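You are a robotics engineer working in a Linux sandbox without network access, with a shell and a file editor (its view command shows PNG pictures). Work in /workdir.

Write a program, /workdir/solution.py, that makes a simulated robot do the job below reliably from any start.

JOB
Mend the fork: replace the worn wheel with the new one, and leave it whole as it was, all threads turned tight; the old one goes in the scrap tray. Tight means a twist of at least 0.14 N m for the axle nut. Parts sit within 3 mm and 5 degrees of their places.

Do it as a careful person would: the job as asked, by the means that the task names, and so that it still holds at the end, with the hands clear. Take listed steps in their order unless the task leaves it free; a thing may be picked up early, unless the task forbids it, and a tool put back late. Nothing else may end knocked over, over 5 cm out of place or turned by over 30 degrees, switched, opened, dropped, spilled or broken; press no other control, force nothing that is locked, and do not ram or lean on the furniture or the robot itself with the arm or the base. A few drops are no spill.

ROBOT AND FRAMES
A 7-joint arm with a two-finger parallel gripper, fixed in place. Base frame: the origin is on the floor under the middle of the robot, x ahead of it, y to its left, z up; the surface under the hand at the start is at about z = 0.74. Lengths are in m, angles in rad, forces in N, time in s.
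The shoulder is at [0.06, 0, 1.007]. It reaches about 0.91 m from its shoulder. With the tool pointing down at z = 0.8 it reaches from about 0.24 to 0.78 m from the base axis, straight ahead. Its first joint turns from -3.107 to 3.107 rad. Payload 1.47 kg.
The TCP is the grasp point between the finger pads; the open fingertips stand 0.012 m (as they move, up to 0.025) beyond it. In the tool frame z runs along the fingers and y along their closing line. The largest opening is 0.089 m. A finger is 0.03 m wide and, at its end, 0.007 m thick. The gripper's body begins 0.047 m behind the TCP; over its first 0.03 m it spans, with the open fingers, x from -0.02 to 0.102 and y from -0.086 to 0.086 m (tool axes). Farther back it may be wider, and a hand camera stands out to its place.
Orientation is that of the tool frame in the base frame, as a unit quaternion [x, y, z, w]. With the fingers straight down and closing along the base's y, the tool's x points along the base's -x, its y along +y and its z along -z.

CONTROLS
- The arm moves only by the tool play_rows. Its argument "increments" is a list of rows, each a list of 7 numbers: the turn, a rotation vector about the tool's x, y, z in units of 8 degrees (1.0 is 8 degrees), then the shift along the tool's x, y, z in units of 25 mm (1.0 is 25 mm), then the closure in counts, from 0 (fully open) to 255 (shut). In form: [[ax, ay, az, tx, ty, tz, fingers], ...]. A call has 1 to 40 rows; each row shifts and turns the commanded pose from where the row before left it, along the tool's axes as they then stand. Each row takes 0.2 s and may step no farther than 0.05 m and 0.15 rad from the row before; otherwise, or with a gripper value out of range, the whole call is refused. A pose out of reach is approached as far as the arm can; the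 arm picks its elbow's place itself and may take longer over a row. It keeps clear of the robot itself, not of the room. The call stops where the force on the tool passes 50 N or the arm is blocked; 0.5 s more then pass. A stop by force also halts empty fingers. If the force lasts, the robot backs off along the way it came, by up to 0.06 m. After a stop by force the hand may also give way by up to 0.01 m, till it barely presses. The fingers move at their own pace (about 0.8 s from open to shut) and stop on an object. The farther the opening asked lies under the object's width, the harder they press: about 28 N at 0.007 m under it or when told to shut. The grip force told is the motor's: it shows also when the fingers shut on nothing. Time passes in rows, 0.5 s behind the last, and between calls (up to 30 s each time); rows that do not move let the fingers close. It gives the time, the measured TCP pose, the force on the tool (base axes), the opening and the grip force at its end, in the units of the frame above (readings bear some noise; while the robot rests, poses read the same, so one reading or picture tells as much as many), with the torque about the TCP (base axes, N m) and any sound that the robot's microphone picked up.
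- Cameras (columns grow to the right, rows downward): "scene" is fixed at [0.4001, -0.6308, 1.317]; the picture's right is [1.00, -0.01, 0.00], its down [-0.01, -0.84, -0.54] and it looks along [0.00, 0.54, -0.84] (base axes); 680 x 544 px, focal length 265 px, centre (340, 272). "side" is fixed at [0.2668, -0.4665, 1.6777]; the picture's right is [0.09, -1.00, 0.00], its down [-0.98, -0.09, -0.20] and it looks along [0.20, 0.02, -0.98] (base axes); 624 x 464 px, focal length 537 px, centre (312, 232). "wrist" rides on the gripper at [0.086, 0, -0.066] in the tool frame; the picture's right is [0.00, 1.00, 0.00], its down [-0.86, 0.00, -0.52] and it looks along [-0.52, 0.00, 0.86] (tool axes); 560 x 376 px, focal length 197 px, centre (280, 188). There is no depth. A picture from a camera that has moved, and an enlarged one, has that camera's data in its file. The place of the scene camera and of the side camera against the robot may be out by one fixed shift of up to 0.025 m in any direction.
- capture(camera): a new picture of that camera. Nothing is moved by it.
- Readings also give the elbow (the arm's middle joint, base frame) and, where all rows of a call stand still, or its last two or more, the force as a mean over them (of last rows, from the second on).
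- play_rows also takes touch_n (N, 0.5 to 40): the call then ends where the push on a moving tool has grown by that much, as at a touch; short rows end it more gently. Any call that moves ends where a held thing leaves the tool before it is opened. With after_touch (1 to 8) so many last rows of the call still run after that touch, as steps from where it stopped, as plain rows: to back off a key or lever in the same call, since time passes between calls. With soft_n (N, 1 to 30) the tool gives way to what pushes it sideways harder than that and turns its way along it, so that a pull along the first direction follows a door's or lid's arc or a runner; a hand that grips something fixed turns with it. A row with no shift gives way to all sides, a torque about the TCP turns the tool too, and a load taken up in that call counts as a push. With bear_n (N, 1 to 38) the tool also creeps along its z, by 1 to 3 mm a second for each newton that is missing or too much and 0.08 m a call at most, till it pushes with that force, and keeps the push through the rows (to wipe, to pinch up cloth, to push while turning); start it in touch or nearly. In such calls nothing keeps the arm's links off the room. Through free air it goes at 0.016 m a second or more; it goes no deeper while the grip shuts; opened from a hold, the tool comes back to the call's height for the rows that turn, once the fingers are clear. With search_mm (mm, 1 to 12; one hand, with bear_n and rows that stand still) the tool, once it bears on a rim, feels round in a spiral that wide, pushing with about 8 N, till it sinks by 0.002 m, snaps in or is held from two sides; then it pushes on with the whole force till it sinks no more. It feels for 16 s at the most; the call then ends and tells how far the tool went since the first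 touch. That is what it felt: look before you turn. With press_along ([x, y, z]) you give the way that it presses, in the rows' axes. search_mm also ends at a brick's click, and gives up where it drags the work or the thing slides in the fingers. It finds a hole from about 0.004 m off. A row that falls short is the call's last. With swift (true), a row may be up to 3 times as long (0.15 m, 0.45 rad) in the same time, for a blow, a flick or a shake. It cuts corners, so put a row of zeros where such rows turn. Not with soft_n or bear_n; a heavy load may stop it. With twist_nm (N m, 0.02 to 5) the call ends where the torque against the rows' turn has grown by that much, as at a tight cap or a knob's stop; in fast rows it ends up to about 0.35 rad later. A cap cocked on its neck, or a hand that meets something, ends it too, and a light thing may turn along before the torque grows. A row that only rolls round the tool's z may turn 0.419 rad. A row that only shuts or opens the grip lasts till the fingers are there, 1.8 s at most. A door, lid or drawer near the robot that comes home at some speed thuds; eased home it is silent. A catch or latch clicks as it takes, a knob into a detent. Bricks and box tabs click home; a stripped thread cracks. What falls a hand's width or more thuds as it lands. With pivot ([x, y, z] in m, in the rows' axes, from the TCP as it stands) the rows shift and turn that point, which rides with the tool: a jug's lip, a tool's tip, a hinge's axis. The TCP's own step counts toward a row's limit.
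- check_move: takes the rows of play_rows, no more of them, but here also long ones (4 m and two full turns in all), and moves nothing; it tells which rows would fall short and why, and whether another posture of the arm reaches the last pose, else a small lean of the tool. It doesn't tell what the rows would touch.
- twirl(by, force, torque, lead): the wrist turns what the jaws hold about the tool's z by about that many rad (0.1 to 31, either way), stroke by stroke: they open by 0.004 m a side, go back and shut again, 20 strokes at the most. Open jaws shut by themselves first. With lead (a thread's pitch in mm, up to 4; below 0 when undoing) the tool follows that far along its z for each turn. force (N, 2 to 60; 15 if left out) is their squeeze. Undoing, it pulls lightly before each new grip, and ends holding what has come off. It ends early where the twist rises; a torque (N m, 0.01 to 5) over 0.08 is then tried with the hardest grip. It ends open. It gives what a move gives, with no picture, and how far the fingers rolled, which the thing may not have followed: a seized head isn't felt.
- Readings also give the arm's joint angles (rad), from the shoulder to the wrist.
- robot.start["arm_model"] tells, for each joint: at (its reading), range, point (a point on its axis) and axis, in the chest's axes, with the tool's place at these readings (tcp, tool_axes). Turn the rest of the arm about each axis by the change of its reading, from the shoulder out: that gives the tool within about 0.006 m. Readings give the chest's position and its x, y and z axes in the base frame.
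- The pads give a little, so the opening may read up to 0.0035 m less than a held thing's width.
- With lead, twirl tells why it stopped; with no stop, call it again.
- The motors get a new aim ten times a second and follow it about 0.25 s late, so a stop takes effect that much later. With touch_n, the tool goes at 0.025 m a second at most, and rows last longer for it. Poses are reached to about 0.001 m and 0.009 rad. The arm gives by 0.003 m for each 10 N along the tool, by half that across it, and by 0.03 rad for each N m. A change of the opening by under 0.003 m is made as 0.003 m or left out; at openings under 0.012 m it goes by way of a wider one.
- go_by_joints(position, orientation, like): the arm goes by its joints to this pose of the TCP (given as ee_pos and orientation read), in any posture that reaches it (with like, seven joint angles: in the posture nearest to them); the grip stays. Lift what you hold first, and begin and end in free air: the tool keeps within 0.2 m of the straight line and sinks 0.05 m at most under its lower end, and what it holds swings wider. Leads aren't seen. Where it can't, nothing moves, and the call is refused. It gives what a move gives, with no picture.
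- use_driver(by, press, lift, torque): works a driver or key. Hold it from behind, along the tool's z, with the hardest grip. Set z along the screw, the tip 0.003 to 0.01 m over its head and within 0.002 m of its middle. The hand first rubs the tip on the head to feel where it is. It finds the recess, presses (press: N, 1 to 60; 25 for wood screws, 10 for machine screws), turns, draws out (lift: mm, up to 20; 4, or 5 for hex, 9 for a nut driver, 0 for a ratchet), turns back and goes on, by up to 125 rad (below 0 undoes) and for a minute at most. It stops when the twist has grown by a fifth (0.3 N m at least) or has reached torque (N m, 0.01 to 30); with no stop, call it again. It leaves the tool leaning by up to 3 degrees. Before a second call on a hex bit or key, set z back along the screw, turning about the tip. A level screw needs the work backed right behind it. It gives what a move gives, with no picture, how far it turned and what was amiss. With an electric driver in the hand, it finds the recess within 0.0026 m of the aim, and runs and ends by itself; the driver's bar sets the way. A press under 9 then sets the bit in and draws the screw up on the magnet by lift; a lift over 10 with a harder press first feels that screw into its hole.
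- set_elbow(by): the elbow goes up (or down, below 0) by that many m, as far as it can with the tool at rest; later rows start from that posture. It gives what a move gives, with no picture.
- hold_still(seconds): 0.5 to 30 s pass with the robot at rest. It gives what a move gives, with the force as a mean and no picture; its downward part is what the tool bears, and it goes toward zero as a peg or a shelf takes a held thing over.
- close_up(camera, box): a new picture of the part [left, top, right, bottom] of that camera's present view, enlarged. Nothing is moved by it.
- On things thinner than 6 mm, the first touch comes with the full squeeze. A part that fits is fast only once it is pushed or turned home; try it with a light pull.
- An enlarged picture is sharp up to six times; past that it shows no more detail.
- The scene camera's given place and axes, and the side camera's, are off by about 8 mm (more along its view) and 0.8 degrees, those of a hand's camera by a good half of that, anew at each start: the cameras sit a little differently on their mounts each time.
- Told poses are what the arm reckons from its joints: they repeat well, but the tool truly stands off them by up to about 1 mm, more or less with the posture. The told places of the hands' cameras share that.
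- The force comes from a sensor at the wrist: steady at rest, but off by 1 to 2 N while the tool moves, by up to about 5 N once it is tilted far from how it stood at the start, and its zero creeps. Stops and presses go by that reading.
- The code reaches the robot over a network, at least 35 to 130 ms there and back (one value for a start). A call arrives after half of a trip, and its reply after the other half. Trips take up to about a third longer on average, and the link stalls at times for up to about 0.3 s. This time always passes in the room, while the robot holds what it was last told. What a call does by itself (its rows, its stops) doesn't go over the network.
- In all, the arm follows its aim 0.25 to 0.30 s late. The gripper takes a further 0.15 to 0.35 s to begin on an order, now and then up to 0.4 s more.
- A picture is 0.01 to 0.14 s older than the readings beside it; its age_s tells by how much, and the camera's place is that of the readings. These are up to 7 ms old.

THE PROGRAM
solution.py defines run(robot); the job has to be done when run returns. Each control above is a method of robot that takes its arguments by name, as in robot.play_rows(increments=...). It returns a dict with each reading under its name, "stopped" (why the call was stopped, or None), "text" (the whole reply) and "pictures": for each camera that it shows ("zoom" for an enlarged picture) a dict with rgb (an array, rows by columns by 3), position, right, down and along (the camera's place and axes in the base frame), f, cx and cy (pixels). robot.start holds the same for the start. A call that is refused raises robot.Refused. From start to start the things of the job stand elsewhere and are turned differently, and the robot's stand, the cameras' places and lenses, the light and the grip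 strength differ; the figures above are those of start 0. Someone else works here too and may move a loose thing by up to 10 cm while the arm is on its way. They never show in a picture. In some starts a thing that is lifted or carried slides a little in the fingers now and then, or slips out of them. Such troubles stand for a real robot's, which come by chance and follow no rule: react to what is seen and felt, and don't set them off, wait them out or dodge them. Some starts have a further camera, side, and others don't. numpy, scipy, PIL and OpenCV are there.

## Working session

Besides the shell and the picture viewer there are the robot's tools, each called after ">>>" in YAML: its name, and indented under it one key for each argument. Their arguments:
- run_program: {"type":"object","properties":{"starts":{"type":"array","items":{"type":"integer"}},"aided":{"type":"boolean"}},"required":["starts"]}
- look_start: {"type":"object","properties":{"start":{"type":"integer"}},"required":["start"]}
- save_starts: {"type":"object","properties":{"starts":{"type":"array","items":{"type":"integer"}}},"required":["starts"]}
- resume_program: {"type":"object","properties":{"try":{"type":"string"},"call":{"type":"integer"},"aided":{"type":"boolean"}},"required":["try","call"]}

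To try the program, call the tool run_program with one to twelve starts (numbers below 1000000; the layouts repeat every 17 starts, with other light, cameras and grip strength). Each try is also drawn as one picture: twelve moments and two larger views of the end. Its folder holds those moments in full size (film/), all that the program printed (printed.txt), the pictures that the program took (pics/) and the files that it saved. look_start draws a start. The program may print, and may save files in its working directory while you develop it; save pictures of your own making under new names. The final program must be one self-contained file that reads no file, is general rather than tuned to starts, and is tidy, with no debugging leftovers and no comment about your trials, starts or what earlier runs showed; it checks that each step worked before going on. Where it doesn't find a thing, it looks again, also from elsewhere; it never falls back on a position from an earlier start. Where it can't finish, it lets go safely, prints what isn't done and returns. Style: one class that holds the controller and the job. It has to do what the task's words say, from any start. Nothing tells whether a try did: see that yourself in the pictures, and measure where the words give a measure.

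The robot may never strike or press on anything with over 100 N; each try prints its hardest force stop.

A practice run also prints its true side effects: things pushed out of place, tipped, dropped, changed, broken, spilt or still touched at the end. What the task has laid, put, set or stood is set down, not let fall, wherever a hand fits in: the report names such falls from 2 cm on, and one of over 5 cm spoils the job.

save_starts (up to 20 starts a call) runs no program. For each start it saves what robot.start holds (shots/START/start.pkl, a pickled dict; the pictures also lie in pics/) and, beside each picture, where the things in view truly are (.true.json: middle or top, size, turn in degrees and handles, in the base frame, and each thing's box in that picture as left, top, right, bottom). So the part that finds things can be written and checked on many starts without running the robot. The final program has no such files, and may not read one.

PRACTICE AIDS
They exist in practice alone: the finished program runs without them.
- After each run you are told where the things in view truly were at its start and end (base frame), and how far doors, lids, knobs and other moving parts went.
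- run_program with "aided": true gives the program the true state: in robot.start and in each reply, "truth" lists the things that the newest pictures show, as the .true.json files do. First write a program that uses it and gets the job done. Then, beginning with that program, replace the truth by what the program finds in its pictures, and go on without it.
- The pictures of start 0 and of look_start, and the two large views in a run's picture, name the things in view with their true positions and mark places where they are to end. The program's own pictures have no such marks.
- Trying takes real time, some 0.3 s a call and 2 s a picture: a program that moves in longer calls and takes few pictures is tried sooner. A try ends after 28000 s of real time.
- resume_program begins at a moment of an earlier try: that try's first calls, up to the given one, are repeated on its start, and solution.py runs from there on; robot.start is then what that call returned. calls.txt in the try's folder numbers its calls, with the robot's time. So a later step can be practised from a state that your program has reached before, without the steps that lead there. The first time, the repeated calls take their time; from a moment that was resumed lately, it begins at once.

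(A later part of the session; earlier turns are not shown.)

View /workdir/my/m.png

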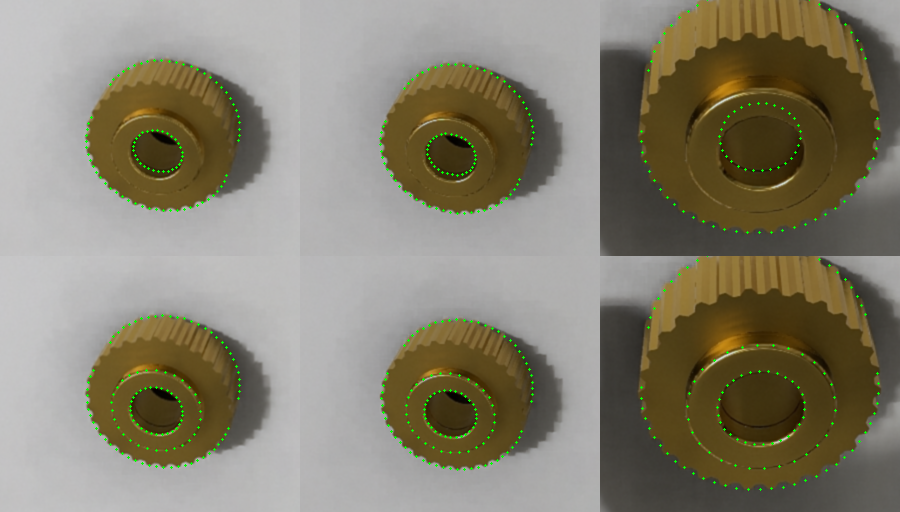

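```bash
cd /workdir; ls; wc -l main.py; sed -n 1,420p main.py
```

```text
aided.py
ba.py
ba2.py
ba3.py
ba4.py
base.py
chaos.py
dat.py
dev.py
devtail.py
e1.py
e2.py
e3.py
e4.py
e5.py
e6.py
e7.py
e8.py
exp1.py
exp2.py
exp3.py
exp4.py
kv.py
lg.py
main.py
main_v1.py
mk.py
mont.py
my
pics
runs
rv.py
shots
solution.py
start0
t1.py
t2.py
t3.py
t4.py
t5.py
t6.py
t7.py
t8.py
t9.py
tl.py
vis.py
1137 main.py
"""Replaces the worn wheel of a fork that stands in its holder.

Things are found by fitting models of their edges to pictures. The wrist camera is first calibrated on the
fork itself. Every part is measured before it is gripped and again in the fingers, and is lowered by touch.
Poses are 4 x 4 matrices in the base frame. The fork's frame has its origin on the table under the axle and
its x along the leg; a part's frame has its origin at the foot of its bore.
"""
from itertools import product
from types import SimpleNamespace

import cv2
import numpy as np
from scipy import ndimage
from scipy.spatial.transform import Rotation

UP = np.array([0.0, 0.0, 1.0])
TABLE = 0.74                # roughly; the true height is felt
OPEN = 0.0887               # the widest opening of the fingers
TIPS = 0.0248               # the shut fingertips stand this far beyond the TCP
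LEANS = np.radians([(-40, -22, 0), (40, 66, 0)])    # the limits about the tool's axes, low over the table
DEEPEST, SHY = 0.008, 0.002  # the fingertips pass a grip's centre by at most, and a part's foot by at least this
ROLL_LIMIT = 2.7            # of the last joint, with a margin
REACH, WRIST = 0.708, 0.247  # from the shoulder to the wrist, and from there to the TCP
CARRY_HEIGHT = 0.135        # of the TCP over the table: a held part clears the fork
LOOKOUT_HEIGHT = 0.30       # the fingers clear all that stands on the table
AXLE_TOP = 0.0862
TRAY_FLOOR = 0.004
PITCH = 0.00125
TIGHT = 0.16                # N m, with a margin over what the job asks
GOOD_FIT, SURE_FIT = 0.55, 0.85     # the share of a model's edges that must be seen, and that ends a search
MAP_CELL, MAP_CELLS = 0.004, 220

# Colour cues, as weights on white-balanced red, green and blue. ANY takes a step in any colour.
RED = (1.0, -1.5, 0.5)
YELLOW = (-0.1, 1.1, -1.0)
BLUE = (-1.0, 0.0, 1.0)
LIGHT = (1 / 3, 1 / 3, 1 / 3)
DARK = (-1 / 3, -1 / 3, -1 / 3)
ANY = (0.0, 0.0, 0.0)


# ---------------------------------------------------------------- poses

def wrap(angle):
    return (angle + np.pi) % (2 * np.pi) - np.pi


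def unit(vectors):
    return vectors / (np.linalg.norm(vectors, axis=-1, keepdims=True) + 1e-12)


def frame(position=(0, 0, 0), turn=(0, 0, 0)):
    """A pose from a position and a rotation vector."""
    pose = np.eye(4)
    pose[:3, :3] = Rotation.from_rotvec(turn).as_matrix()
    pose[:3, 3] = position
    return pose


def pointing_down(position, yaw):
    return frame(position, yaw * UP) @ frame(turn=(np.pi, 0, 0))


def between(first, second):
    """The second pose in the frame of the first."""
    return np.linalg.inv(first) @ second


def nudged(pose, change):
    """The pose, shifted and turned along its own axes."""
    return pose @ frame(change[:3], change[3:])


def lifted(pose, height):
    return frame(height * UP) @ pose


def at_height(pose, z):
    return lifted(pose, z - pose[2, 3])


def apply(pose, points):
    return np.asarray(points) @ pose[:3, :3].T + pose[:3, 3]


def turn_of(pose):
    return Rotation.from_matrix(pose[:3, :3]).as_rotvec()


def yaw_of(pose):
    return np.arctan2(pose[1, 0], pose[0, 0])


def tilt_of(pose, up=1):
    """How far the pose's z leans from straight up, or with up = -1 from straight down."""
    return np.arccos(np.clip(up * pose[2, 2], -1, 1))


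def angle(first, second):
    return np.linalg.norm(turn_of(between(first, second)))


def distance(first, second):
    return np.linalg.norm(first[:3, 3] - second[:3, 3])


# ---------------------------------------------------------------- models

def arc(radius, centre=(0, 0), span=(0, 2 * np.pi), count=40):
    """Points on a circle, each with its outward normal."""
    angles = span[0] + (span[1] - span[0]) * (np.arange(count) + 0.5) / count
    normals = np.column_stack([np.cos(angles), np.sin(angles)])
    return np.hstack([centre + radius * normals, normals])


def line(start, end, count=24):
    """Points on a line that has the inside on its left, each with its outward normal."""
    normal = np.subtract(end, start)[::-1] * (1, -1)
    return np.array([[*point, *normal / np.linalg.norm(normal)] for point in np.linspace(start, end, count)])


def rectangle(x0, x1, half, corner):
    return np.vstack([line((x0 + corner, -half), (x1 - corner, -half)), line((x1, corner - half), (x1, half - corner)),
                      line((x1 - corner, half), (x0 + corner, half)), line((x0, half - corner), (x0, corner - half))])


def edge(curve, z, cue, face=1, wall=0.0, steepest=1.0):
    """A curve on a top (face 1) or bottom (face -1), inside which the colour cue is higher. Without a wall it is
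    a mark that shows with its face; with one it is part of the outline, in views no steeper than this sine."""
    zeros = np.zeros((len(curve), 1))
    return SimpleNamespace(points=np.hstack([curve[:, :2], zeros + z]), normals=np.hstack([curve[:, 2:], zeros]),
                           cue=cue, face=face, wall=wall, steepest=steepest)


def prism(curve, bottom, top, cue):
    return [edge(curve, z, cue, face, (top - bottom) / 2) for z, face in ((top, 1), (bottom, -1))]


def leg_edges(foot):
    outline = np.vstack([arc(0.0179, span=(np.pi / 2, 1.5 * np.pi), count=28), line((0, -0.0179), (0.0615, -0.0179)),
                         line((0.0621, -0.0173), (0.0621, 0.0173), 20), line((0.0615, 0.0179), (0, 0.0179))])
    holes = np.vstack([arc(0.0035, (0.0533, y), count=14) for y in (-0.01, 0.01)])
    return prism(outline, foot, foot + 0.01, RED) + [edge(holes, foot + 0.01, ANY), edge(holes, foot, ANY, -1)]


def wheel_edges(tyre_cue, core_cue):
    core, bore = arc(0.027, count=50), arc(0.00427, count=30)
    return prism(arc(0.03785, count=50), 0.0014, 0.0224, tyre_cue) + [
        edge(core, 0.0238, core_cue), edge(bore, 0.035, DARK), edge(arc(0.00964), 0.035, LIGHT),
        edge(core, 0.0, core_cue, -1), edge(bore, 0.0, DARK, -1), edge(arc(0.0205), 0.0345, ANY, 1, 0.001, 0.4)]


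def turns(yaws, pitches=(0,), rolls=(0,)):
    """Orientations to try in a search: so many yaws, with each of these pitches and rolls in degrees."""
    angles = product(np.arange(yaws) * 360 / yaws, pitches, rolls)
    return [frame(turn=turn) for turn in Rotation.from_euler('ZYX', list(angles), degrees=True).as_rotvec()]


def model(name, edges, **facts):
    """A thing's description. middle: the point it is searched by; ring: the radius round it at which colour passes
    the test; grid, rests, leans: steps and orientations of the search; blocks: its bulk, as x from, x to, half width
    and top; pinches: the ways to grip it, as centre, turn of the closing line from y, and width, the usual one first;
    seat: the height of its foot in the fork."""
    return SimpleNamespace(name=name, edges=edges, points=np.vstack([each.points for each in edges]), **facts)


def tinted(cue):
    return lambda rgb: rgb @ cue > 0.25 * (rgb.max(axis=-1) + 0.1)


BY_FACES, BY_ENDS = (np.pi / 2, 0, 0), (0, 0, np.pi / 2)
ROUND = dict(round=True, flat=turns(1), tipped=turns(1, (180,)) + turns(24, (90,)),
             leaning=turns(18, (22, 45, 67, 113, 135, 158)))
WHEEL = dict(ROUND, middle=(0, 0, 0.012), grid=0.004, blocks=[(-0.038, 0.038, 0.038, 0.035)], seat=0.031,
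             pinches=[((0, 0, 0.012), (0, 0, 0), 0.0756), ((0, 0, 0.0175), BY_FACES, 0.035)])

NUT = model('axle nut', prism(arc(0.01275, count=61), 0.0028, 0.013, YELLOW) + [
    edge(arc(0.00434, count=30), 0.013, ANY), edge(arc(0.0046, count=30), 0.0, ANY, -1),
    edge(arc(0.0078, count=30), 0.0, ANY, -1), edge(arc(0.0078, count=30), 0.0, YELLOW, -1, 0.001, 0.25)],
    middle=(0, 0, 0.00775), ring=0.0085, test=tinted(YELLOW), grid=0.0015, blocks=[(-0.013, 0.013, 0.013, 0.013)],
    pinches=[((0, 0, 0.00775), (0, 0, 0), 0.0257), ((0, 0, 0.0065), BY_FACES, 0.013)], seat=0.077, **ROUND)
LEG = model('fork leg', leg_edges(0.0) + [edge(arc(0.00453, count=20), z, ANY, face) for z, face in ((0.01, 1), (0, -1))],
            middle=(0.022, 0, 0.005), ring=0.008, test=tinted(RED), grid=0.003, round=False,
            flat=turns(48), tipped=turns(48, rolls=(90,)), leaning=turns(24, (-40, -20, 0, 20, 40), (-60, -30, 0, 30, 60, 90)),
            blocks=[(-0.018, 0.062, 0.018, 0.01)], seat=0.067,
            pinches=[((0.024, 0, 0.005), (0, 0, 0), 0.036), ((0.024, 0, 0.005), BY_FACES, 0.01),
                     ((0.022, 0, 0.005), BY_ENDS, 0.0796)])
NEW = model('new wheel', wheel_edges(BLUE, np.negative(BLUE)), ring=0.03, test=tinted(BLUE), **WHEEL)
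OLD = model('worn wheel', wheel_edges(ANY, DARK), ring=0.022, test=lambda rgb: rgb.max(axis=-1) < 0.55, **WHEEL)
TRAY = model('scrap tray', prism(rectangle(-0.0565, 0.0565, 0.0673, 0.014), 0.0, 0.0275, YELLOW),
             middle=(0, 0, 0.02), ring=0.048, test=tinted(YELLOW), grid=0.005, round=False, flat=turns(72)[:36],
             blocks=[(-0.0575, 0.0575, 0.0675, 0.028)])
FORK = model('fork', prism(rectangle(-0.049, 0.0992, 0.0555, 0.002), 0.0, 0.0074, DARK) + leg_edges(LEG.seat) + [
    edge(arc(0.01275, count=61), NUT.seat + 0.013, YELLOW), edge(arc(0.00434, count=30), NUT.seat + 0.013, ANY)],
    middle=(0.038, 0, 0.077), ring=0.008, test=tinted(RED), grid=0.003, round=False, flat=turns(72),
    blocks=[(-0.049, 0.099, 0.056, 0.008), (-0.018, 0.062, 0.018, 0.031), (-0.005, 0.005, 0.005, AXLE_TOP),
            (0.044, 0.096, 0.024, 0.075), (0.066, 0.075, 0.034, 0.083)])


def corners(block):
    x0, x1, half, top = block
    return np.array(list(product((x0, x1), (-half, half), (0, top))))


def middle_of(thing, pose):
    return apply(pose, thing.middle)


def lowest(thing, pose):
    return apply(pose, thing.points)[:, 2].min()


def turned_over(part, pose):
    return pose @ frame(part.middle, (np.pi, 0, 0)) @ frame(np.negative(part.middle))


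def gap_to(thing, pose, points):
    """How far these points stay from a thing's bulk. Heights are known well, so room over it counts fivefold."""
    points, gaps = apply(np.linalg.inv(pose), points), []
    for x0, x1, half, top in thing.blocks:
        corner = half * thing.round
        outside = np.abs(points[:, :2] - ((x0 + x1) / 2, 0)) - ((x1 - x0) / 2, half) + corner
        beside = np.linalg.norm(np.maximum(outside, 0), axis=1) + np.minimum(outside.max(axis=1), 0) - corner
        beside = np.maximum(beside, -beside - 0.008) if thing is TRAY else beside       # the tray is only walls
        gaps.append(np.maximum(beside, 5 * (points[:, 2] - top)).min())
    return min(gaps)


def showing(thing, eye):
    """The edge points that show from an eye in the thing's frame, as rows of place, outward way and cue."""
    rows = []
    for each in thing.edges:
        points, rays = each.points, unit(eye - each.points)
        slope, facing = rays[:, 2], np.sum(rays * each.normals, axis=1)
        ways = each.normals * np.abs(slope)[:, None] - np.outer(np.sign(slope) * facing, UP)
        if not each.wall:
            shown = each.face * slope > 0.25
        else:
            shown = ((each.face * slope > 0) != (facing > 0)) & (np.abs(slope) <= each.steepest)
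            for k in np.flatnonzero((facing * np.roll(facing, 1) < 0) & (np.abs(slope) < 0.6)):     # the wall's ends
                way = np.array([-rays[k, 1], rays[k, 0], 0])
                way *= np.sign(way @ (each.normals[k] + each.normals[k - 1]))
                rows += [[[*(points[k] - each.face * down * UP), *way, *each.cue]]
                         for down in np.arange(0.0015, each.wall, 0.0015)]
        rows.append(np.hstack([points, ways, np.tile(each.cue, (len(points), 1))])[shown])
    rows = np.vstack(rows)
    rows[:, 3:6] = unit(rows[:, 3:6])
    return rows


# ---------------------------------------------------------------- the hand

def tips_at(gap):
    """How far the fingertips stand beyond the TCP."""
    return 0.0254 - 2.75 * (gap - 0.02) ** 2


def opening_for(width):
    return min(OPEN, width + 0.021)


def hand_points(width):
    """Points, in the tool frame, under the gripper's body and on fingers that open round a thing this wide."""
    half, tips = opening_for(width) / 2, tips_at(width)
    sections = ((width / 2, tips), (half + 0.007, tips), (half + 0.014, 0.0), (half + 0.03, -0.025))
    fingers = [(x, side * y, z) for x, side, (y, z) in product((-0.015, 0, 0.015), (-1, 1), sections)]
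    return np.array(fingers + list(product(np.linspace(-0.02, 0.11, 12), np.linspace(-0.086, 0.086, 15), [-0.047])))


def usual_grasp(part, pose, yaw):
    """The tool's pose, at this yaw, for holding a level part in the usual way."""
    centre, _, width = part.pinches[0]
    return pointing_down(apply(pose, centre) + (tips_at(width) - min(DEEPEST, centre[2] - SHY)) * UP, yaw)


def grasps(part, pose):
    """Each way to grip a part from above, as the tool's pose and the width; the fingertips stay over its foot."""
    spins = np.arctan2(pose[2, 1], pose[2, 0]) + np.arange(12) * np.pi / 12 if part.round else [0.0]
    ways = Rotation.from_euler('YZ', list(product(np.arange(32) * np.pi / 16, (0, np.pi)))).as_rotvec()
    for (centre, closing, width), spin in product(part.pinches, spins):
        pinch = pose @ frame(centre, spin * UP) @ frame(turn=closing)
        for tool in (pinch @ frame(turn=way) for way in ways):
            drop = np.abs(tool[2, :2]) @ (0.015, opening_for(width) / 2)
            depth = min(DEEPEST, tool[2, 3] - drop - SHY - lowest(part, pose))
            if tilt_of(tool, -1) < 0.45 and depth > -0.001:
                yield tool @ frame((0, 0, depth - tips_at(width))), width


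def levelling(in_hand):
    """The lean of a tool that points down which brings the held part most nearly upright."""
    axis = np.cross(in_hand[:3, 2], -UP)
    return frame(turn=np.clip(unit(axis) * tilt_of(in_hand, -1), *LEANS))


# ---------------------------------------------------------------- pictures

def white_of(picture):
    """The colour of the bright, nearly grey surfaces that fill much of a wide picture."""
    pixels = picture['rgb'][::4, ::4].reshape(-1, 3) + 1.0
    pixels = pixels[pixels.sum(axis=1) >= np.median(pixels.sum(axis=1))]
    tint = np.ptp(pixels, axis=1) / pixels.max(axis=1)
    return np.median(pixels[tint <= np.quantile(tint, 0.7)], axis=0)


def make_view(picture, white, correction=np.eye(4)):
    told = np.eye(4)
    told[:3] = np.column_stack([picture[key] for key in ('right', 'down', 'along', 'position')])
    image = cv2.GaussianBlur((picture['rgb'] / white).astype(np.float32), (0, 0), 0.7)
    return SimpleNamespace(image=image, told=told, pose=told @ correction, f=picture['f'],
                           centre=np.array([picture['cx'], picture['cy']]) - 0.5)


def project(view, points):
    local = (points - view.pose[:3, 3]) @ view.pose[:3, :3]
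    return view.centre + view.f * local[..., :2] / np.maximum(local[..., 2:], 1e-3)


def colours(view, points):
    """The colours that show at a grid of points; NaN outside the picture."""
    return cv2.remap(view.image, project(view, points).astype(np.float32), None, cv2.INTER_LINEAR,
                     borderMode=cv2.BORDER_CONSTANT, borderValue=(np.nan,) * 3)


def contrast(cues, inner, outer):
    """How much each edge's cue falls from the inner colours to the outer ones (edges by samples by 3)."""
    step = inner - outer
    signed = np.einsum('nkc,nc->nk', step, cues)
    return np.where(cues.any(axis=1)[:, None], signed, np.linalg.norm(step, axis=2) / 1.7)


def ring_of(thing):
    return edge(arc(thing.ring, count=12), 0, ANY).points


def has_colour(thing, view, rings):
    """For each ring of points, whether enough of it shows in the thing's colour."""
    return thing.test(colours(view, rings)).mean(axis=1) > 0.3


def seek(thing, view, around, radius, orientations):
    """Likely poses, each with a score, of a thing that lies near a point and at its height."""
    steps = np.arange(-radius, radius, thing.grid)
    places = np.stack(np.meshgrid(steps, steps, [0.0]), axis=-1).reshape(-1, 3)
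    places = around + thing.middle[2] * UP + places[np.linalg.norm(places, axis=1) <= radius]
    places = np.concatenate([some[has_colour(thing, view, some[:, None] + ring_of(thing))]
                             for some in np.array_split(places, len(places) // 30000 + 1)])
    eye, tiles, found = view.pose[:3, 3], np.round((places[:, :2] - around[:2]) / 0.1) @ (1, 1000), []
    for tile, turn in product(np.unique(tiles), orientations):
        pose = turn @ frame(np.negative(thing.middle))
        rays = places[tiles == tile] - eye
        middles = eye + rays * (around[2] - lowest(thing, pose) - eye[2]) / rays[:, 2:]
        rows = showing(thing, apply(np.linalg.inv(pose), eye - middles.mean(axis=0)))[::3]
        inner, outer = (colours(view, apply(pose, rows[:, :3] + side * thing.grid * rows[:, 3:6])[:, None] + middles)
                        for side in (-1, 1))
        step = contrast(rows[:, 6:], inner, outer) / (np.maximum(inner, outer).max(axis=2) + 0.1)
        scores = np.clip(np.nan_to_num(step) / 0.3, -0.5, 1).mean(axis=0)
        found.append((scores.max(), frame(middles[np.argmax(scores)]) @ pose))
    return found


def likeliest(thing, found, view, places, each=1):
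    """The best of the poses that a search found: some unlike ones for each of the best places in the picture."""
    groups, axes = [], [2] if thing.round else [0, 2]
    for score, pose in sorted(found, key=lambda result: -result[0])[:400]:
        offset = middle_of(thing, pose) - view.pose[:3, 3]
        group = next((poses for ray, poses in groups if np.linalg.norm(np.cross(offset, ray)) < 0.03), [])
        alike = any(distance(pose, other) < 0.02 and np.abs(pose - other)[:3, axes].max() < 0.45 for other in group)
        if score > 0.25 and len(group) < each and not alike:
            if not group:
                groups.append((unit(offset), group))
            group.append(pose)
    return [poses for _, poses in groups[:places]]


def match(thing, pose, view, reach):
    """Looks across each edge, within reach, for the step in colour that belongs to it."""
    rows, in_camera = showing(thing, between(pose, view.pose)[:3, 3]), between(view.pose, pose)
    points, ways = rows[:, :3], rows[:, 3:6]
    pixel = np.linalg.norm(apply(in_camera, thing.middle)) / view.f
    span = np.clip(reach / pixel, 2, 80)
    offsets = np.arange(-np.ceil(span) - 2, np.ceil(span) + 2.1, 0.5)
    profile = colours(view, apply(pose, points[:, None] + pixel * offsets[:, None] * ways[:, None]))
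    inside = np.isfinite(profile).all(axis=(1, 2))
    profile, offsets = np.nan_to_num(profile), offsets[3:-3]
    steps = contrast(rows[:, 6:], profile[:, :-4], profile[:, 4:]) / (profile.max(axis=2).mean(axis=1)[:, None] + 0.1)
    peaks = (steps[:, 1:-1] > steps[:, :-2]) & (steps[:, 1:-1] >= steps[:, 2:])
    best = np.argmax(peaks * steps[:, 1:-1] * np.exp(-(offsets / span) ** 2), axis=1)
    before, peak, after = (steps[np.arange(len(rows)), best + k] for k in range(3))
    shift = offsets[best] + 0.25 * np.clip((after - before) / (2 * peak - before - after + 1e-9), -1, 1)
    rays, ways = unit(apply(in_camera, points + pixel * shift[:, None] * ways)), ways @ in_camera[:3, :3].T
    return SimpleNamespace(points=points, planes=ways - rays * np.sum(rays * ways, axis=1, keepdims=True), pixel=pixel,
                           weights=np.clip((peak - 0.04) / 0.08, 0, 1) * inside * peaks.any(axis=1))


def misses(found, pose, view):
    """How far the edges lie from the planes of sight through the steps that were found for them."""
    return np.sum(apply(between(view.pose, pose), found.points) * found.planes, axis=1)


def settle(errors_of, weights, start, spread, tolerance):
    """Robust least squares; spread tells how far each unknown may plausibly lie from zero."""
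    values, spread = np.array(start, float), np.array(spread)
    for _ in range(4):
        errors = errors_of(values)
        slopes = np.column_stack([(errors_of(values + step) - errors) / 1e-3 for step in np.diag(spread) * 1e-3])
        trust = weights / (1 + (errors / tolerance) ** 2) ** 2 / (3 * tolerance) ** 2
        normal = slopes.T @ (slopes * trust[:, None]) + np.eye(len(values))
        values -= spread * np.linalg.solve(normal, slopes.T @ (trust * errors) + values / spread)
    return values


def fit(thing, pose, view, depth=0.004, tilt=0.04):
    """Refines a thing's pose on its edges. quality is the share of them that agree, evidence their lead in number."""
    spread = (max(0.005, depth), max(0.005, depth), depth, tilt, tilt, 1e-5 if thing.round else max(0.08, tilt))
    change = np.zeros(6)
    for reach in (max(0.004, 2 * thing.grid), 0.004, 0.0025, 0.0015, 0.001, 0.0007):
        found = match(thing, nudged(pose, change), view, reach)
        change = settle(lambda values: misses(found, nudged(pose, values), view), found.weights, change, spread,
                        max(0.4 * reach, 0.8 * found.pixel))
    pose = nudged(pose, change)
```

```bash
cd /workdir; sed -n 420,800p main.py
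```

```text
    pose = nudged(pose, change)
    agreeing = found.weights * (np.abs(misses(found, pose, view)) < max(0.0005, 0.2 * thing.grid, found.pixel))
    return SimpleNamespace(pose=pose, quality=agreeing.mean(), evidence=np.sum(agreeing - 0.4))


def best_fit(thing, guesses, view, enough=1.0, **freedom):
    """The best of the fits from several guesses, or the first that is good enough."""
    best = SimpleNamespace(pose=None, quality=0.0, evidence=-np.inf)
    for guess in guesses:
        best = max(best, fit(thing, guess, view, **freedom), key=lambda result: result.evidence)
        if best.quality >= enough:
            break
    return best


def calibrate(views, poses):
    """The camera's correction and the fork's pose that agree with the fork as fitted in each view."""
    found = [match(FORK, pose, view, 0.0008) for view, pose in zip(views, poses)]
    middle = frame(np.mean([pose[:3, 3] for pose in poses], axis=0), yaw_of(poses[-1]) * UP)

    def errors_of(values):
        for view in views:
            view.pose = nudged(view.told, values[:6])
        return np.concatenate([misses(f, nudged(middle, values[6:]), view) for f, view in zip(found, views)])

    weights, values = np.concatenate([f.weights for f in found]), np.zeros(12)
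    for tolerance in (0.02, 0.004, 0.001, 0.0004):
        values = settle(errors_of, weights, values, [0.008] * 3 + [0.012] * 3 + [0.01] * 3 + [1e-5, 1e-5, 0.05], tolerance)
    agreement = np.average(np.abs(errors_of(values)) < 0.0007, weights=weights)
    return frame(values[:3], values[3:6]), nudged(middle, values[6:]), agreement


def map_table(view, fork, known):
    """For a grid in the fork's frame, the distance to the nearest clutter or table edge; negative beyond it."""
    light = cv2.GaussianBlur(view.image.mean(axis=2), (0, 0), 0.7)
    slope = np.hypot(*np.gradient(np.log(light + 0.02)))
    tint = np.ptp(view.image, axis=2) / (view.image.max(axis=2) + 0.1)
    clutter = ((slope > 0.028) | (tint > 0.2) | (light < 0.35)).astype(np.uint8)
    for thing, pose in known:
        for x0, x1, half, top in thing.blocks:
            outline = project(view, apply(pose, corners((x0 - 0.01, x1 + 0.01, half + 0.01, top))))
            cv2.fillConvexPoly(clutter, cv2.convexHull(outline.astype(np.int32)), 0)
    labels = ndimage.label(clutter)[0]
    clutter[np.bincount(labels.ravel())[labels] < 20] = 0
    steps = (np.arange(MAP_CELLS) - MAP_CELLS // 2) * MAP_CELL
    grid = apply(fork, np.stack(np.meshgrid(steps, steps, [0.0], indexing='ij'), axis=-1)[:, :, 0])
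    bare = cv2.remap(clutter, project(view, grid).astype(np.float32), None, cv2.INTER_NEAREST, borderValue=1) == 0
    labels = ndimage.label(ndimage.distance_transform_edt(bare) > 6)[0]       # no leaking through narrow gaps
    bare &= ndimage.distance_transform_edt(labels != labels[MAP_CELLS // 2, MAP_CELLS // 2]) <= 9
    return (ndimage.distance_transform_edt(bare) - ndimage.distance_transform_edt(~bare)) * MAP_CELL


# ---------------------------------------------------------------- the robot

class ForkRepair:
    """The controller and the job. InterruptedError marks a mishap that calls for another try at the same
    part, RuntimeError one that ends the job."""

    def __init__(self, robot):
        self.robot = robot
        self.reading = robot.start
        self.aim = self.tool
        self.closure = 0
        self.shoulder = np.add(robot.start['chest position'], robot.start['arm_model']['point'][1])
        picture = robot.start['pictures']['wrist']
        self.white = white_of(picture)
        self.lens = make_view(picture, self.white)
        self.camera_on_tool = between(self.tool, self.lens.told)
        self.correction = np.eye(4)
        self.table = TABLE
        self.fork = None
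        self.room = None
        self.where = {}         # the last known pose of each loose thing, by name
        self.taken_spots = []   # places on the table where something unseen was in the way
        self.fallen = None      # the part that may lie any way up
        self.held = None
        self.in_hand = None     # the held part's pose in the tool frame
        self.width = None       # of the fingers on it

    # ------------------------------------------------------------ moving

    @property
    def tool(self):
        return frame(self.reading['ee_pos'], Rotation.from_quat(self.reading['orientation']).as_rotvec())

    @property
    def working_yaw(self):
        """The hand's yaw at the fork: the fingers close across the leg, the camera is on the open side."""
        return yaw_of(self.fork) + np.pi

    def bearing(self, pose):
        return np.arctan2(pose[1, 3] - self.shoulder[1], pose[0, 3] - self.shoulder[0])

    def roll(self, pose):
        """How far the last joint is turned from the middle of its range at this pose."""
        return wrap(yaw_of(pose) - self.bearing(pose))

    def over_table(self, bearing, radius, height, roll):
        x, y = self.shoulder[:2] + radius * np.array([np.cos(bearing), np.sin(bearing)])
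        return pointing_down((x, y, self.table + height), bearing + roll)

    def within_reach(self, pose):
        """The pose, leaning outward about the TCP as far as the arm needs to get there."""
        wrist = apply(pose, (0, 0, -WRIST)) - self.shoulder
        excess = np.hypot(*wrist[:2]) - np.sqrt(REACH ** 2 - wrist[2] ** 2)
        leaning = frame(turn=np.arcsin(np.clip(excess / WRIST, 0, 0.6)) * unit(np.cross(wrist, UP))) @ pose
        leaning[:3, 3] = pose[:3, 3]
        return leaning

    def command(self, control, **arguments):
        self.reading = getattr(self.robot, control)(**arguments)
        if self.held and self.reading['finger_gap'] < self.width - 0.004:
            self.fallen, self.held, self.aim = self.held, None, self.tool
            self.where[self.fallen.name] = self.tool @ self.in_hand
            raise InterruptedError(f'the {self.fallen.name} slipped out of the fingers')
        return self.reading['stopped']

    def rows_to(self, goal, step):
        """Rows along a straight line, turning the way round that keeps the last joint in its range."""
        start, wound = self.aim, -self.reading['joint angles'][6]
        spin = self.roll(goal) - wound - wrap(self.roll(start) - wound) + wrap(self.bearing(goal) - self.bearing(start))
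        if abs(wrap(spin)) < 0.2:
            spin = wrap(spin)
        lean = turn_of(between(frame(turn=spin * UP) @ start, goal))
        count = int(max(1, np.ceil(distance(start, goal) / step), np.ceil((abs(spin) + np.linalg.norm(lean)) / 0.14)))
        rows, last = [], start
        for share in np.arange(1, count + 1) / count:
            pose = frame(turn=share * spin * UP) @ start @ frame(turn=share * lean)
            pose[:3, 3] = (1 - share) * start[:3, 3] + share * goal[:3, 3]
            change, last = between(last, pose), pose
            rows.append([*(turn_of(change) / np.radians(8)).tolist(), *(change[:3, 3] / 0.025).tolist(), self.closure])
        return rows

    def move(self, pose, step=0.03, **guard):
        """Goes straight to a pose; tells whether it got there without being stopped."""
        goal = self.within_reach(pose)
        for _ in range(2):
            start, rows = self.aim[:3, 3], self.rows_to(goal, step)
            for first in range(0, len(rows), 40):
                stopped = self.command('play_rows', increments=rows[first:first + 40], **guard)
                if stopped:
                    self.aim = self.tool
                    if 'as much as was asked' in stopped:       # a touch leaves the aim on its line
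                        way = (goal[:3, 3] - start) / (np.linalg.norm(goal[:3, 3] - start) + 1e-9)
                        self.aim[:3, :3] = goal[:3, :3]
                        self.aim[:3, 3] = start + way * ((self.aim[:3, 3] - start) @ way)
                    return False
            error = between(goal, self.tool)
            if np.linalg.norm(error[:3, 3]) < 0.002 and np.linalg.norm(turn_of(error)) < 0.02:
                self.aim = goal @ frame(0.3 * error[:3, 3], 0.3 * turn_of(error))
                return True
            self.aim = self.tool
        return distance(goal, self.tool) < 0.004

    def rise(self, height=CARRY_HEIGHT):
        if self.aim[2, 3] < self.table + height - 0.002:
            self.move(at_height(self.aim, self.table + height), step=0.02)

    def straighten_over(self, pose, height):
        if tilt_of(pose, -1) > 0.6:
            self.move(pointing_down((*pose[:2, 3], height), yaw_of(pose)))

    def unwind(self):
        """Brings the arm back to its plain posture, elbow up, if it has wound far away from that."""
        joints, bearing = self.reading['joint angles'], self.bearing(self.tool)
        if max(abs(wrap(joints[0] - bearing)), abs(joints[2]), abs(joints[4])) > 1.0:
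            self.rise(LOOKOUT_HEIGHT + 0.05)
            pose = self.over_table(bearing, 0.48, LOOKOUT_HEIGHT + 0.05, 0.0)
            self.command('go_by_joints', position=pose[:3, 3].tolist(), like=[bearing, 0, 0, 1.6, 0, 1.5, 0],
                         orientation=Rotation.from_matrix(pose[:3, :3]).as_quat().tolist())
            self.aim = self.tool

    def travel(self, pose):
        """Goes to a pose at or over the carrying height: up, across with no strong lean, and down."""
        height = max(pose[2, 3], self.aim[2, 3], self.table + CARRY_HEIGHT)
        self.rise(height - self.table)
        self.straighten_over(self.aim, height)
        if not self.held:
            self.unwind()
        self.straighten_over(pose, height)
        self.move(at_height(pose, height))
        if height > pose[2, 3] + 0.002:
            self.move(pose)

    def set_fingers(self, gap):
        self.closure = int(np.clip(round(255 * (1 - gap / OPEN)), 0, 255))
        self.command('play_rows', increments=[[0, 0, 0, 0, 0, 0, self.closure]])

    def grips(self, width):
        return abs(self.reading['finger_gap'] - width) < 0.003 and self.reading['gripper_force'] > 8

    # ------------------------------------------------------------ looking

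    def look(self):
        return make_view(self.robot.capture(camera='wrist')['pictures']['wrist'], self.white, self.correction)

    def zoom(self, thing, pose, margin=0.008):
        """An enlarged picture of the place where a thing is expected."""
        self.lens.pose = self.tool @ self.camera_on_tool @ self.correction
        points = apply(pose, thing.points)
        pixels = project(self.lens, np.vstack([points + side * margin * axis for side in (-1, 1) for axis in np.eye(3)]))
        size = np.array(self.lens.image.shape[1::-1])
        half = size / 2 * np.clip(np.max(np.ptp(pixels, axis=0) / size) * 1.1, 1 / 6, 1)
        middle = np.clip((pixels.min(axis=0) + pixels.max(axis=0)) / 2, half, size - half)
        reply = self.robot.close_up(camera='wrist', box=[int(edge) for edge in (*(middle - half), *(middle + half))])
        return make_view(reply['pictures']['zoom'], self.white, self.correction)

    def measure(self, thing, pose, least=GOOD_FIT):
        """The exact pose of a thing that is about at this pose, or None if it isn't there."""
        view = self.zoom(thing, pose)
        best = best_fit(thing, [lifted(pose, height) for height in (0, 0.004, -0.004)], view, enough=0.8)
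        best = best_fit(thing, [best.pose], view)
        if best.quality < least:
            return None
        self.where[thing.name] = self.settled(thing, best.pose)
        return self.where[thing.name]

    def settled(self, thing, pose):
        """A measured pose without its noise: flat or on edge if it nearly is, and not under the table."""
        tilt = tilt_of(pose)
        error = tilt - np.pi / 2 * round(tilt / (np.pi / 2))
        if abs(error) < 0.05 + 0.15 * np.sin(tilt):
            middle = middle_of(thing, pose)
            pose = frame(middle, error * unit(np.cross(pose[:3, 2], UP))) @ frame(-middle) @ pose
        return lifted(pose, max(0.0, self.table - lowest(thing, pose)))

    def measure_fork(self, rough, radius, least):
        """The fork's pose as the camera sees it now, and that view; the camera's height may be off."""
        view = self.zoom(FORK, rough, radius)
        around = apply(rough, (FORK.middle[0], 0, 0))
        searches = [seek(FORK, view, around + height * UP, 2 * radius, FORK.flat) for height in (0, -0.01, 0.01)]
        guesses = [poses[0] for found in searches for poses in likeliest(FORK, found, view, 1)]
        best = best_fit(FORK, guesses, view, depth=0.01, tilt=0.02)
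        return (best.pose if best.quality >= least else None), view

    def measure_in_hand(self):
        """Updates the held part's pose in the fingers; tells whether it was seen."""
        middle = middle_of(self.held, self.in_hand)
        slides = [self.tool @ frame(middle + (x, 0, z), (0, tip, 0)) @ frame(-middle) @ self.in_hand
                  for tip, x, z in product((0, 0.15, -0.15), (0, 0.005, -0.005), (0, 0.004, 0.008))]
        best = best_fit(self.held, slides, self.zoom(self.held, slides[0]), enough=0.7, tilt=0.08)
        if best.quality >= GOOD_FIT:
            self.in_hand = between(self.tool, best.pose)
        return best.quality >= GOOD_FIT

    def lookouts(self, thing):
        """Poses to look from: over where the thing was, from several sides, then over the whole table."""
        places = [apply(self.fork, (x, -0.08, LOOKOUT_HEIGHT)) for x in (-0.08, 0.08, 0.2)]
        if thing.name in self.where:
            x, y, _ = middle_of(thing, self.where[thing.name])
            places = [(x, y, self.table + height) for height in (CARRY_HEIGHT + 0.005, 0.2)] + places
        for place in places:
            bearing = self.bearing(frame(place))
            first = np.clip(wrap(self.working_yaw - bearing), -ROLL_LIMIT, ROLL_LIMIT)
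            for roll in (first, first - 2.1 * np.sign(first), -2.1 * np.sign(first)):
                yield pointing_down(place, bearing + roll)

    def may_be(self, thing, pose, view):
        """Rules out lookalikes: parts beyond this table, and the new wheel in place of the worn one."""
        if thing is OLD and has_colour(NEW, view, apply(pose, NEW.middle + ring_of(NEW))[None])[0]:
            return False
        return thing is TRAY or self.room_at(pose[None, :3, 3])[0] > -0.03

    def guesses_for(self, thing, view):
        """Groups of likely poses in a wide view: upright on the table, or for a fallen part also back in its seat
        or any way up on or against the fork or the tray."""
        table = [(np.append(self.tool[:2, 3], self.table), 0.3)]
        searches = [(table, thing.flat, 2)]
        if thing is self.fallen:
            yield [self.seat(thing)]
            perches = [(apply(self.fork, (0.02, 0, height)), 0.12 - 0.4 * height)
                       for height in (0.0, NEW.seat, LEG.seat) if height <= thing.seat]
            perches += [(self.where[TRAY.name][:3, 3], 0.11)] * (thing is OLD)
            searches = [(table + perches, thing.flat, 3), (table + perches, thing.tipped, 6), (perches, thing.leaning, 8)]
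        for spaces, orientations, each in searches:
            found = [result for around, radius in spaces for result in seek(thing, view, around, radius, orientations)]
            yield from likeliest(thing, [result for result in found if self.may_be(thing, result[1], view)], view, 3, each)

    def spot(self, thing, view):
        """Looks closely at the likely places in a wide view; gives the thing's pose, or None."""
        best = SimpleNamespace(quality=0.0, evidence=-np.inf)
        for guesses in self.guesses_for(thing, view):
            close = self.zoom(thing, guesses[0], 0.015)
            fits = [fit(thing, guess, close, 0.01, 0.2 if thing is self.fallen else 0.02) for guess in guesses]
            if thing is self.fallen and thing.round:
                fits += [fit(thing, turned_over(thing, each.pose), close) for each in fits if each.quality > 0.45]
            fits = [each for each in fits if lowest(thing, each.pose) > self.table - 0.006
                    and self.may_be(thing, each.pose, close)]
            best = max([best] + fits, key=lambda result: result.evidence)
            if best.quality > SURE_FIT:
                break
        if best.quality >= GOOD_FIT:
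            return self.measure(thing, best.pose)

    def locate(self, thing, skip=0):
        """Finds a loose thing, looking from one place after another; the first few may be skipped."""
        for lookout in list(self.lookouts(thing))[skip:]:
            self.travel(lookout)
            known = thing.name in self.where and thing is not self.fallen
            pose = self.measure(thing, self.where[thing.name]) if known else None
            if pose is None:
                pose = self.spot(thing, self.look())
            if pose is not None:
                return pose
            if thing is not TRAY:
                self.fallen = thing
        raise RuntimeError(f'the {thing.name} was not found')

    # ------------------------------------------------------------ keeping clear

    def room_at(self, points):
        cells = apply(np.linalg.inv(self.fork), points)[:, :2] / MAP_CELL + MAP_CELLS // 2
        return ndimage.map_coordinates(self.room, cells.T, order=1, mode='nearest')

    def clearance(self, points, part):
        """How far these points stay from the fork, the loose things but this part, clutter and the table's edge."""
        obstacles = [(thing, self.where[thing.name]) for thing in (NUT, LEG, NEW, OLD, TRAY)
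                     if thing.name in self.where and thing is not part]
        obstacles += [(FORK, self.fork)] + [(NEW, spot) for spot in self.taken_spots]
        heights = points[:, 2] - self.table
        return min(np.min(self.room_at(points) + 0.6 * heights), *(gap_to(*each, points) for each in obstacles))

    def comfort(self, tool, width, part):
        """How well the hand can take up this pose: above all room round it, then reach, then little turning."""
        reached = self.within_reach(tool)
        points = apply(reached, hand_points(width))
        if abs(self.roll(tool)) > ROLL_LIMIT or points[:, 2].min() < self.table - 0.002:
            return -np.inf
        room = self.clearance(points, part)
        return (min(room, 0.02) + 3 * min(room - 0.004, 0) - 0.05 * angle(tool, reached)
                - 0.002 * abs(wrap(yaw_of(tool) - self.working_yaw)))

    # ------------------------------------------------------------ handling parts

    def seat(self, part):
        return lifted(self.fork, part.seat)

    def choose_grasp(self, part, pose, failed):
        """The best grasp unlike those that failed: one that holds the part square, or can turn it upright."""
        if np.linalg.norm(between(self.fork, pose)[:2, 3]) < 0.003 and tilt_of(pose) < 0.1 and part.round:
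            return usual_grasp(part, pose, self.working_yaw), part.pinches[0][2]

        def merit(grasp):
            tool, width = grasp
            in_hand = between(tool, pose)
            awry = tilt_of(in_hand, -1) + 1.5 * tilt_of(levelling(in_hand) @ in_hand, -1)
            awry += 0.5 * (tilt_of(in_hand, -1) > 0.1) + (width != part.pinches[0][2])
            awry += 3 * sum(angle(tool, other) < 0.35 for other in failed)
            return self.comfort(tool, width, part) - 0.02 * awry

        return max(grasps(part, pose), key=merit, default=(usual_grasp(part, pose, self.working_yaw), part.pinches[0][2]))

    def approach(self, part, pose, hold, width):
        """Brings the open fingers round a part; gives the part's pose, or None if it has moved or is blocked."""
        self.set_fingers(opening_for(width))
        clear = tips_at(opening_for(width)) + 0.008 - apply(np.linalg.inv(hold), part.points)[:, 2].min()
        over = pose @ hold @ frame((0, 0, -clear))
        self.travel(at_height(over, max(over[2, 3], self.table + CARRY_HEIGHT)))
        for back in (clear, 0.0):
            tool = pose @ hold @ frame((0, 0, -back))
            self.move(tool, step=0.005, touch_n=5)
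            expected, pose = pose, self.measure(part, pose, least=0.45)
            if pose is None or np.linalg.norm(middle_of(part, pose) - middle_of(part, expected)) > 0.005:
                return None
        return pose if distance(self.tool, tool) < 0.003 else None

    def take(self, part):
        """Grips a part wherever it lies and lifts it."""
        failed = []
        for _ in range(8):
            pose = self.locate(part, skip=len(failed) // 2)
            tool, width = self.choose_grasp(part, pose, failed)
            pose = self.approach(part, pose, between(pose, tool), width)
            if pose is not None:
                self.set_fingers(width - 0.008)
                if self.grips(width):
                    self.held, self.in_hand, self.width, self.fallen = part, between(self.tool, pose), width, None
                    return self.lift(part)
                self.set_fingers(opening_for(width))
                self.fallen = part
            failed.append(tool)
```

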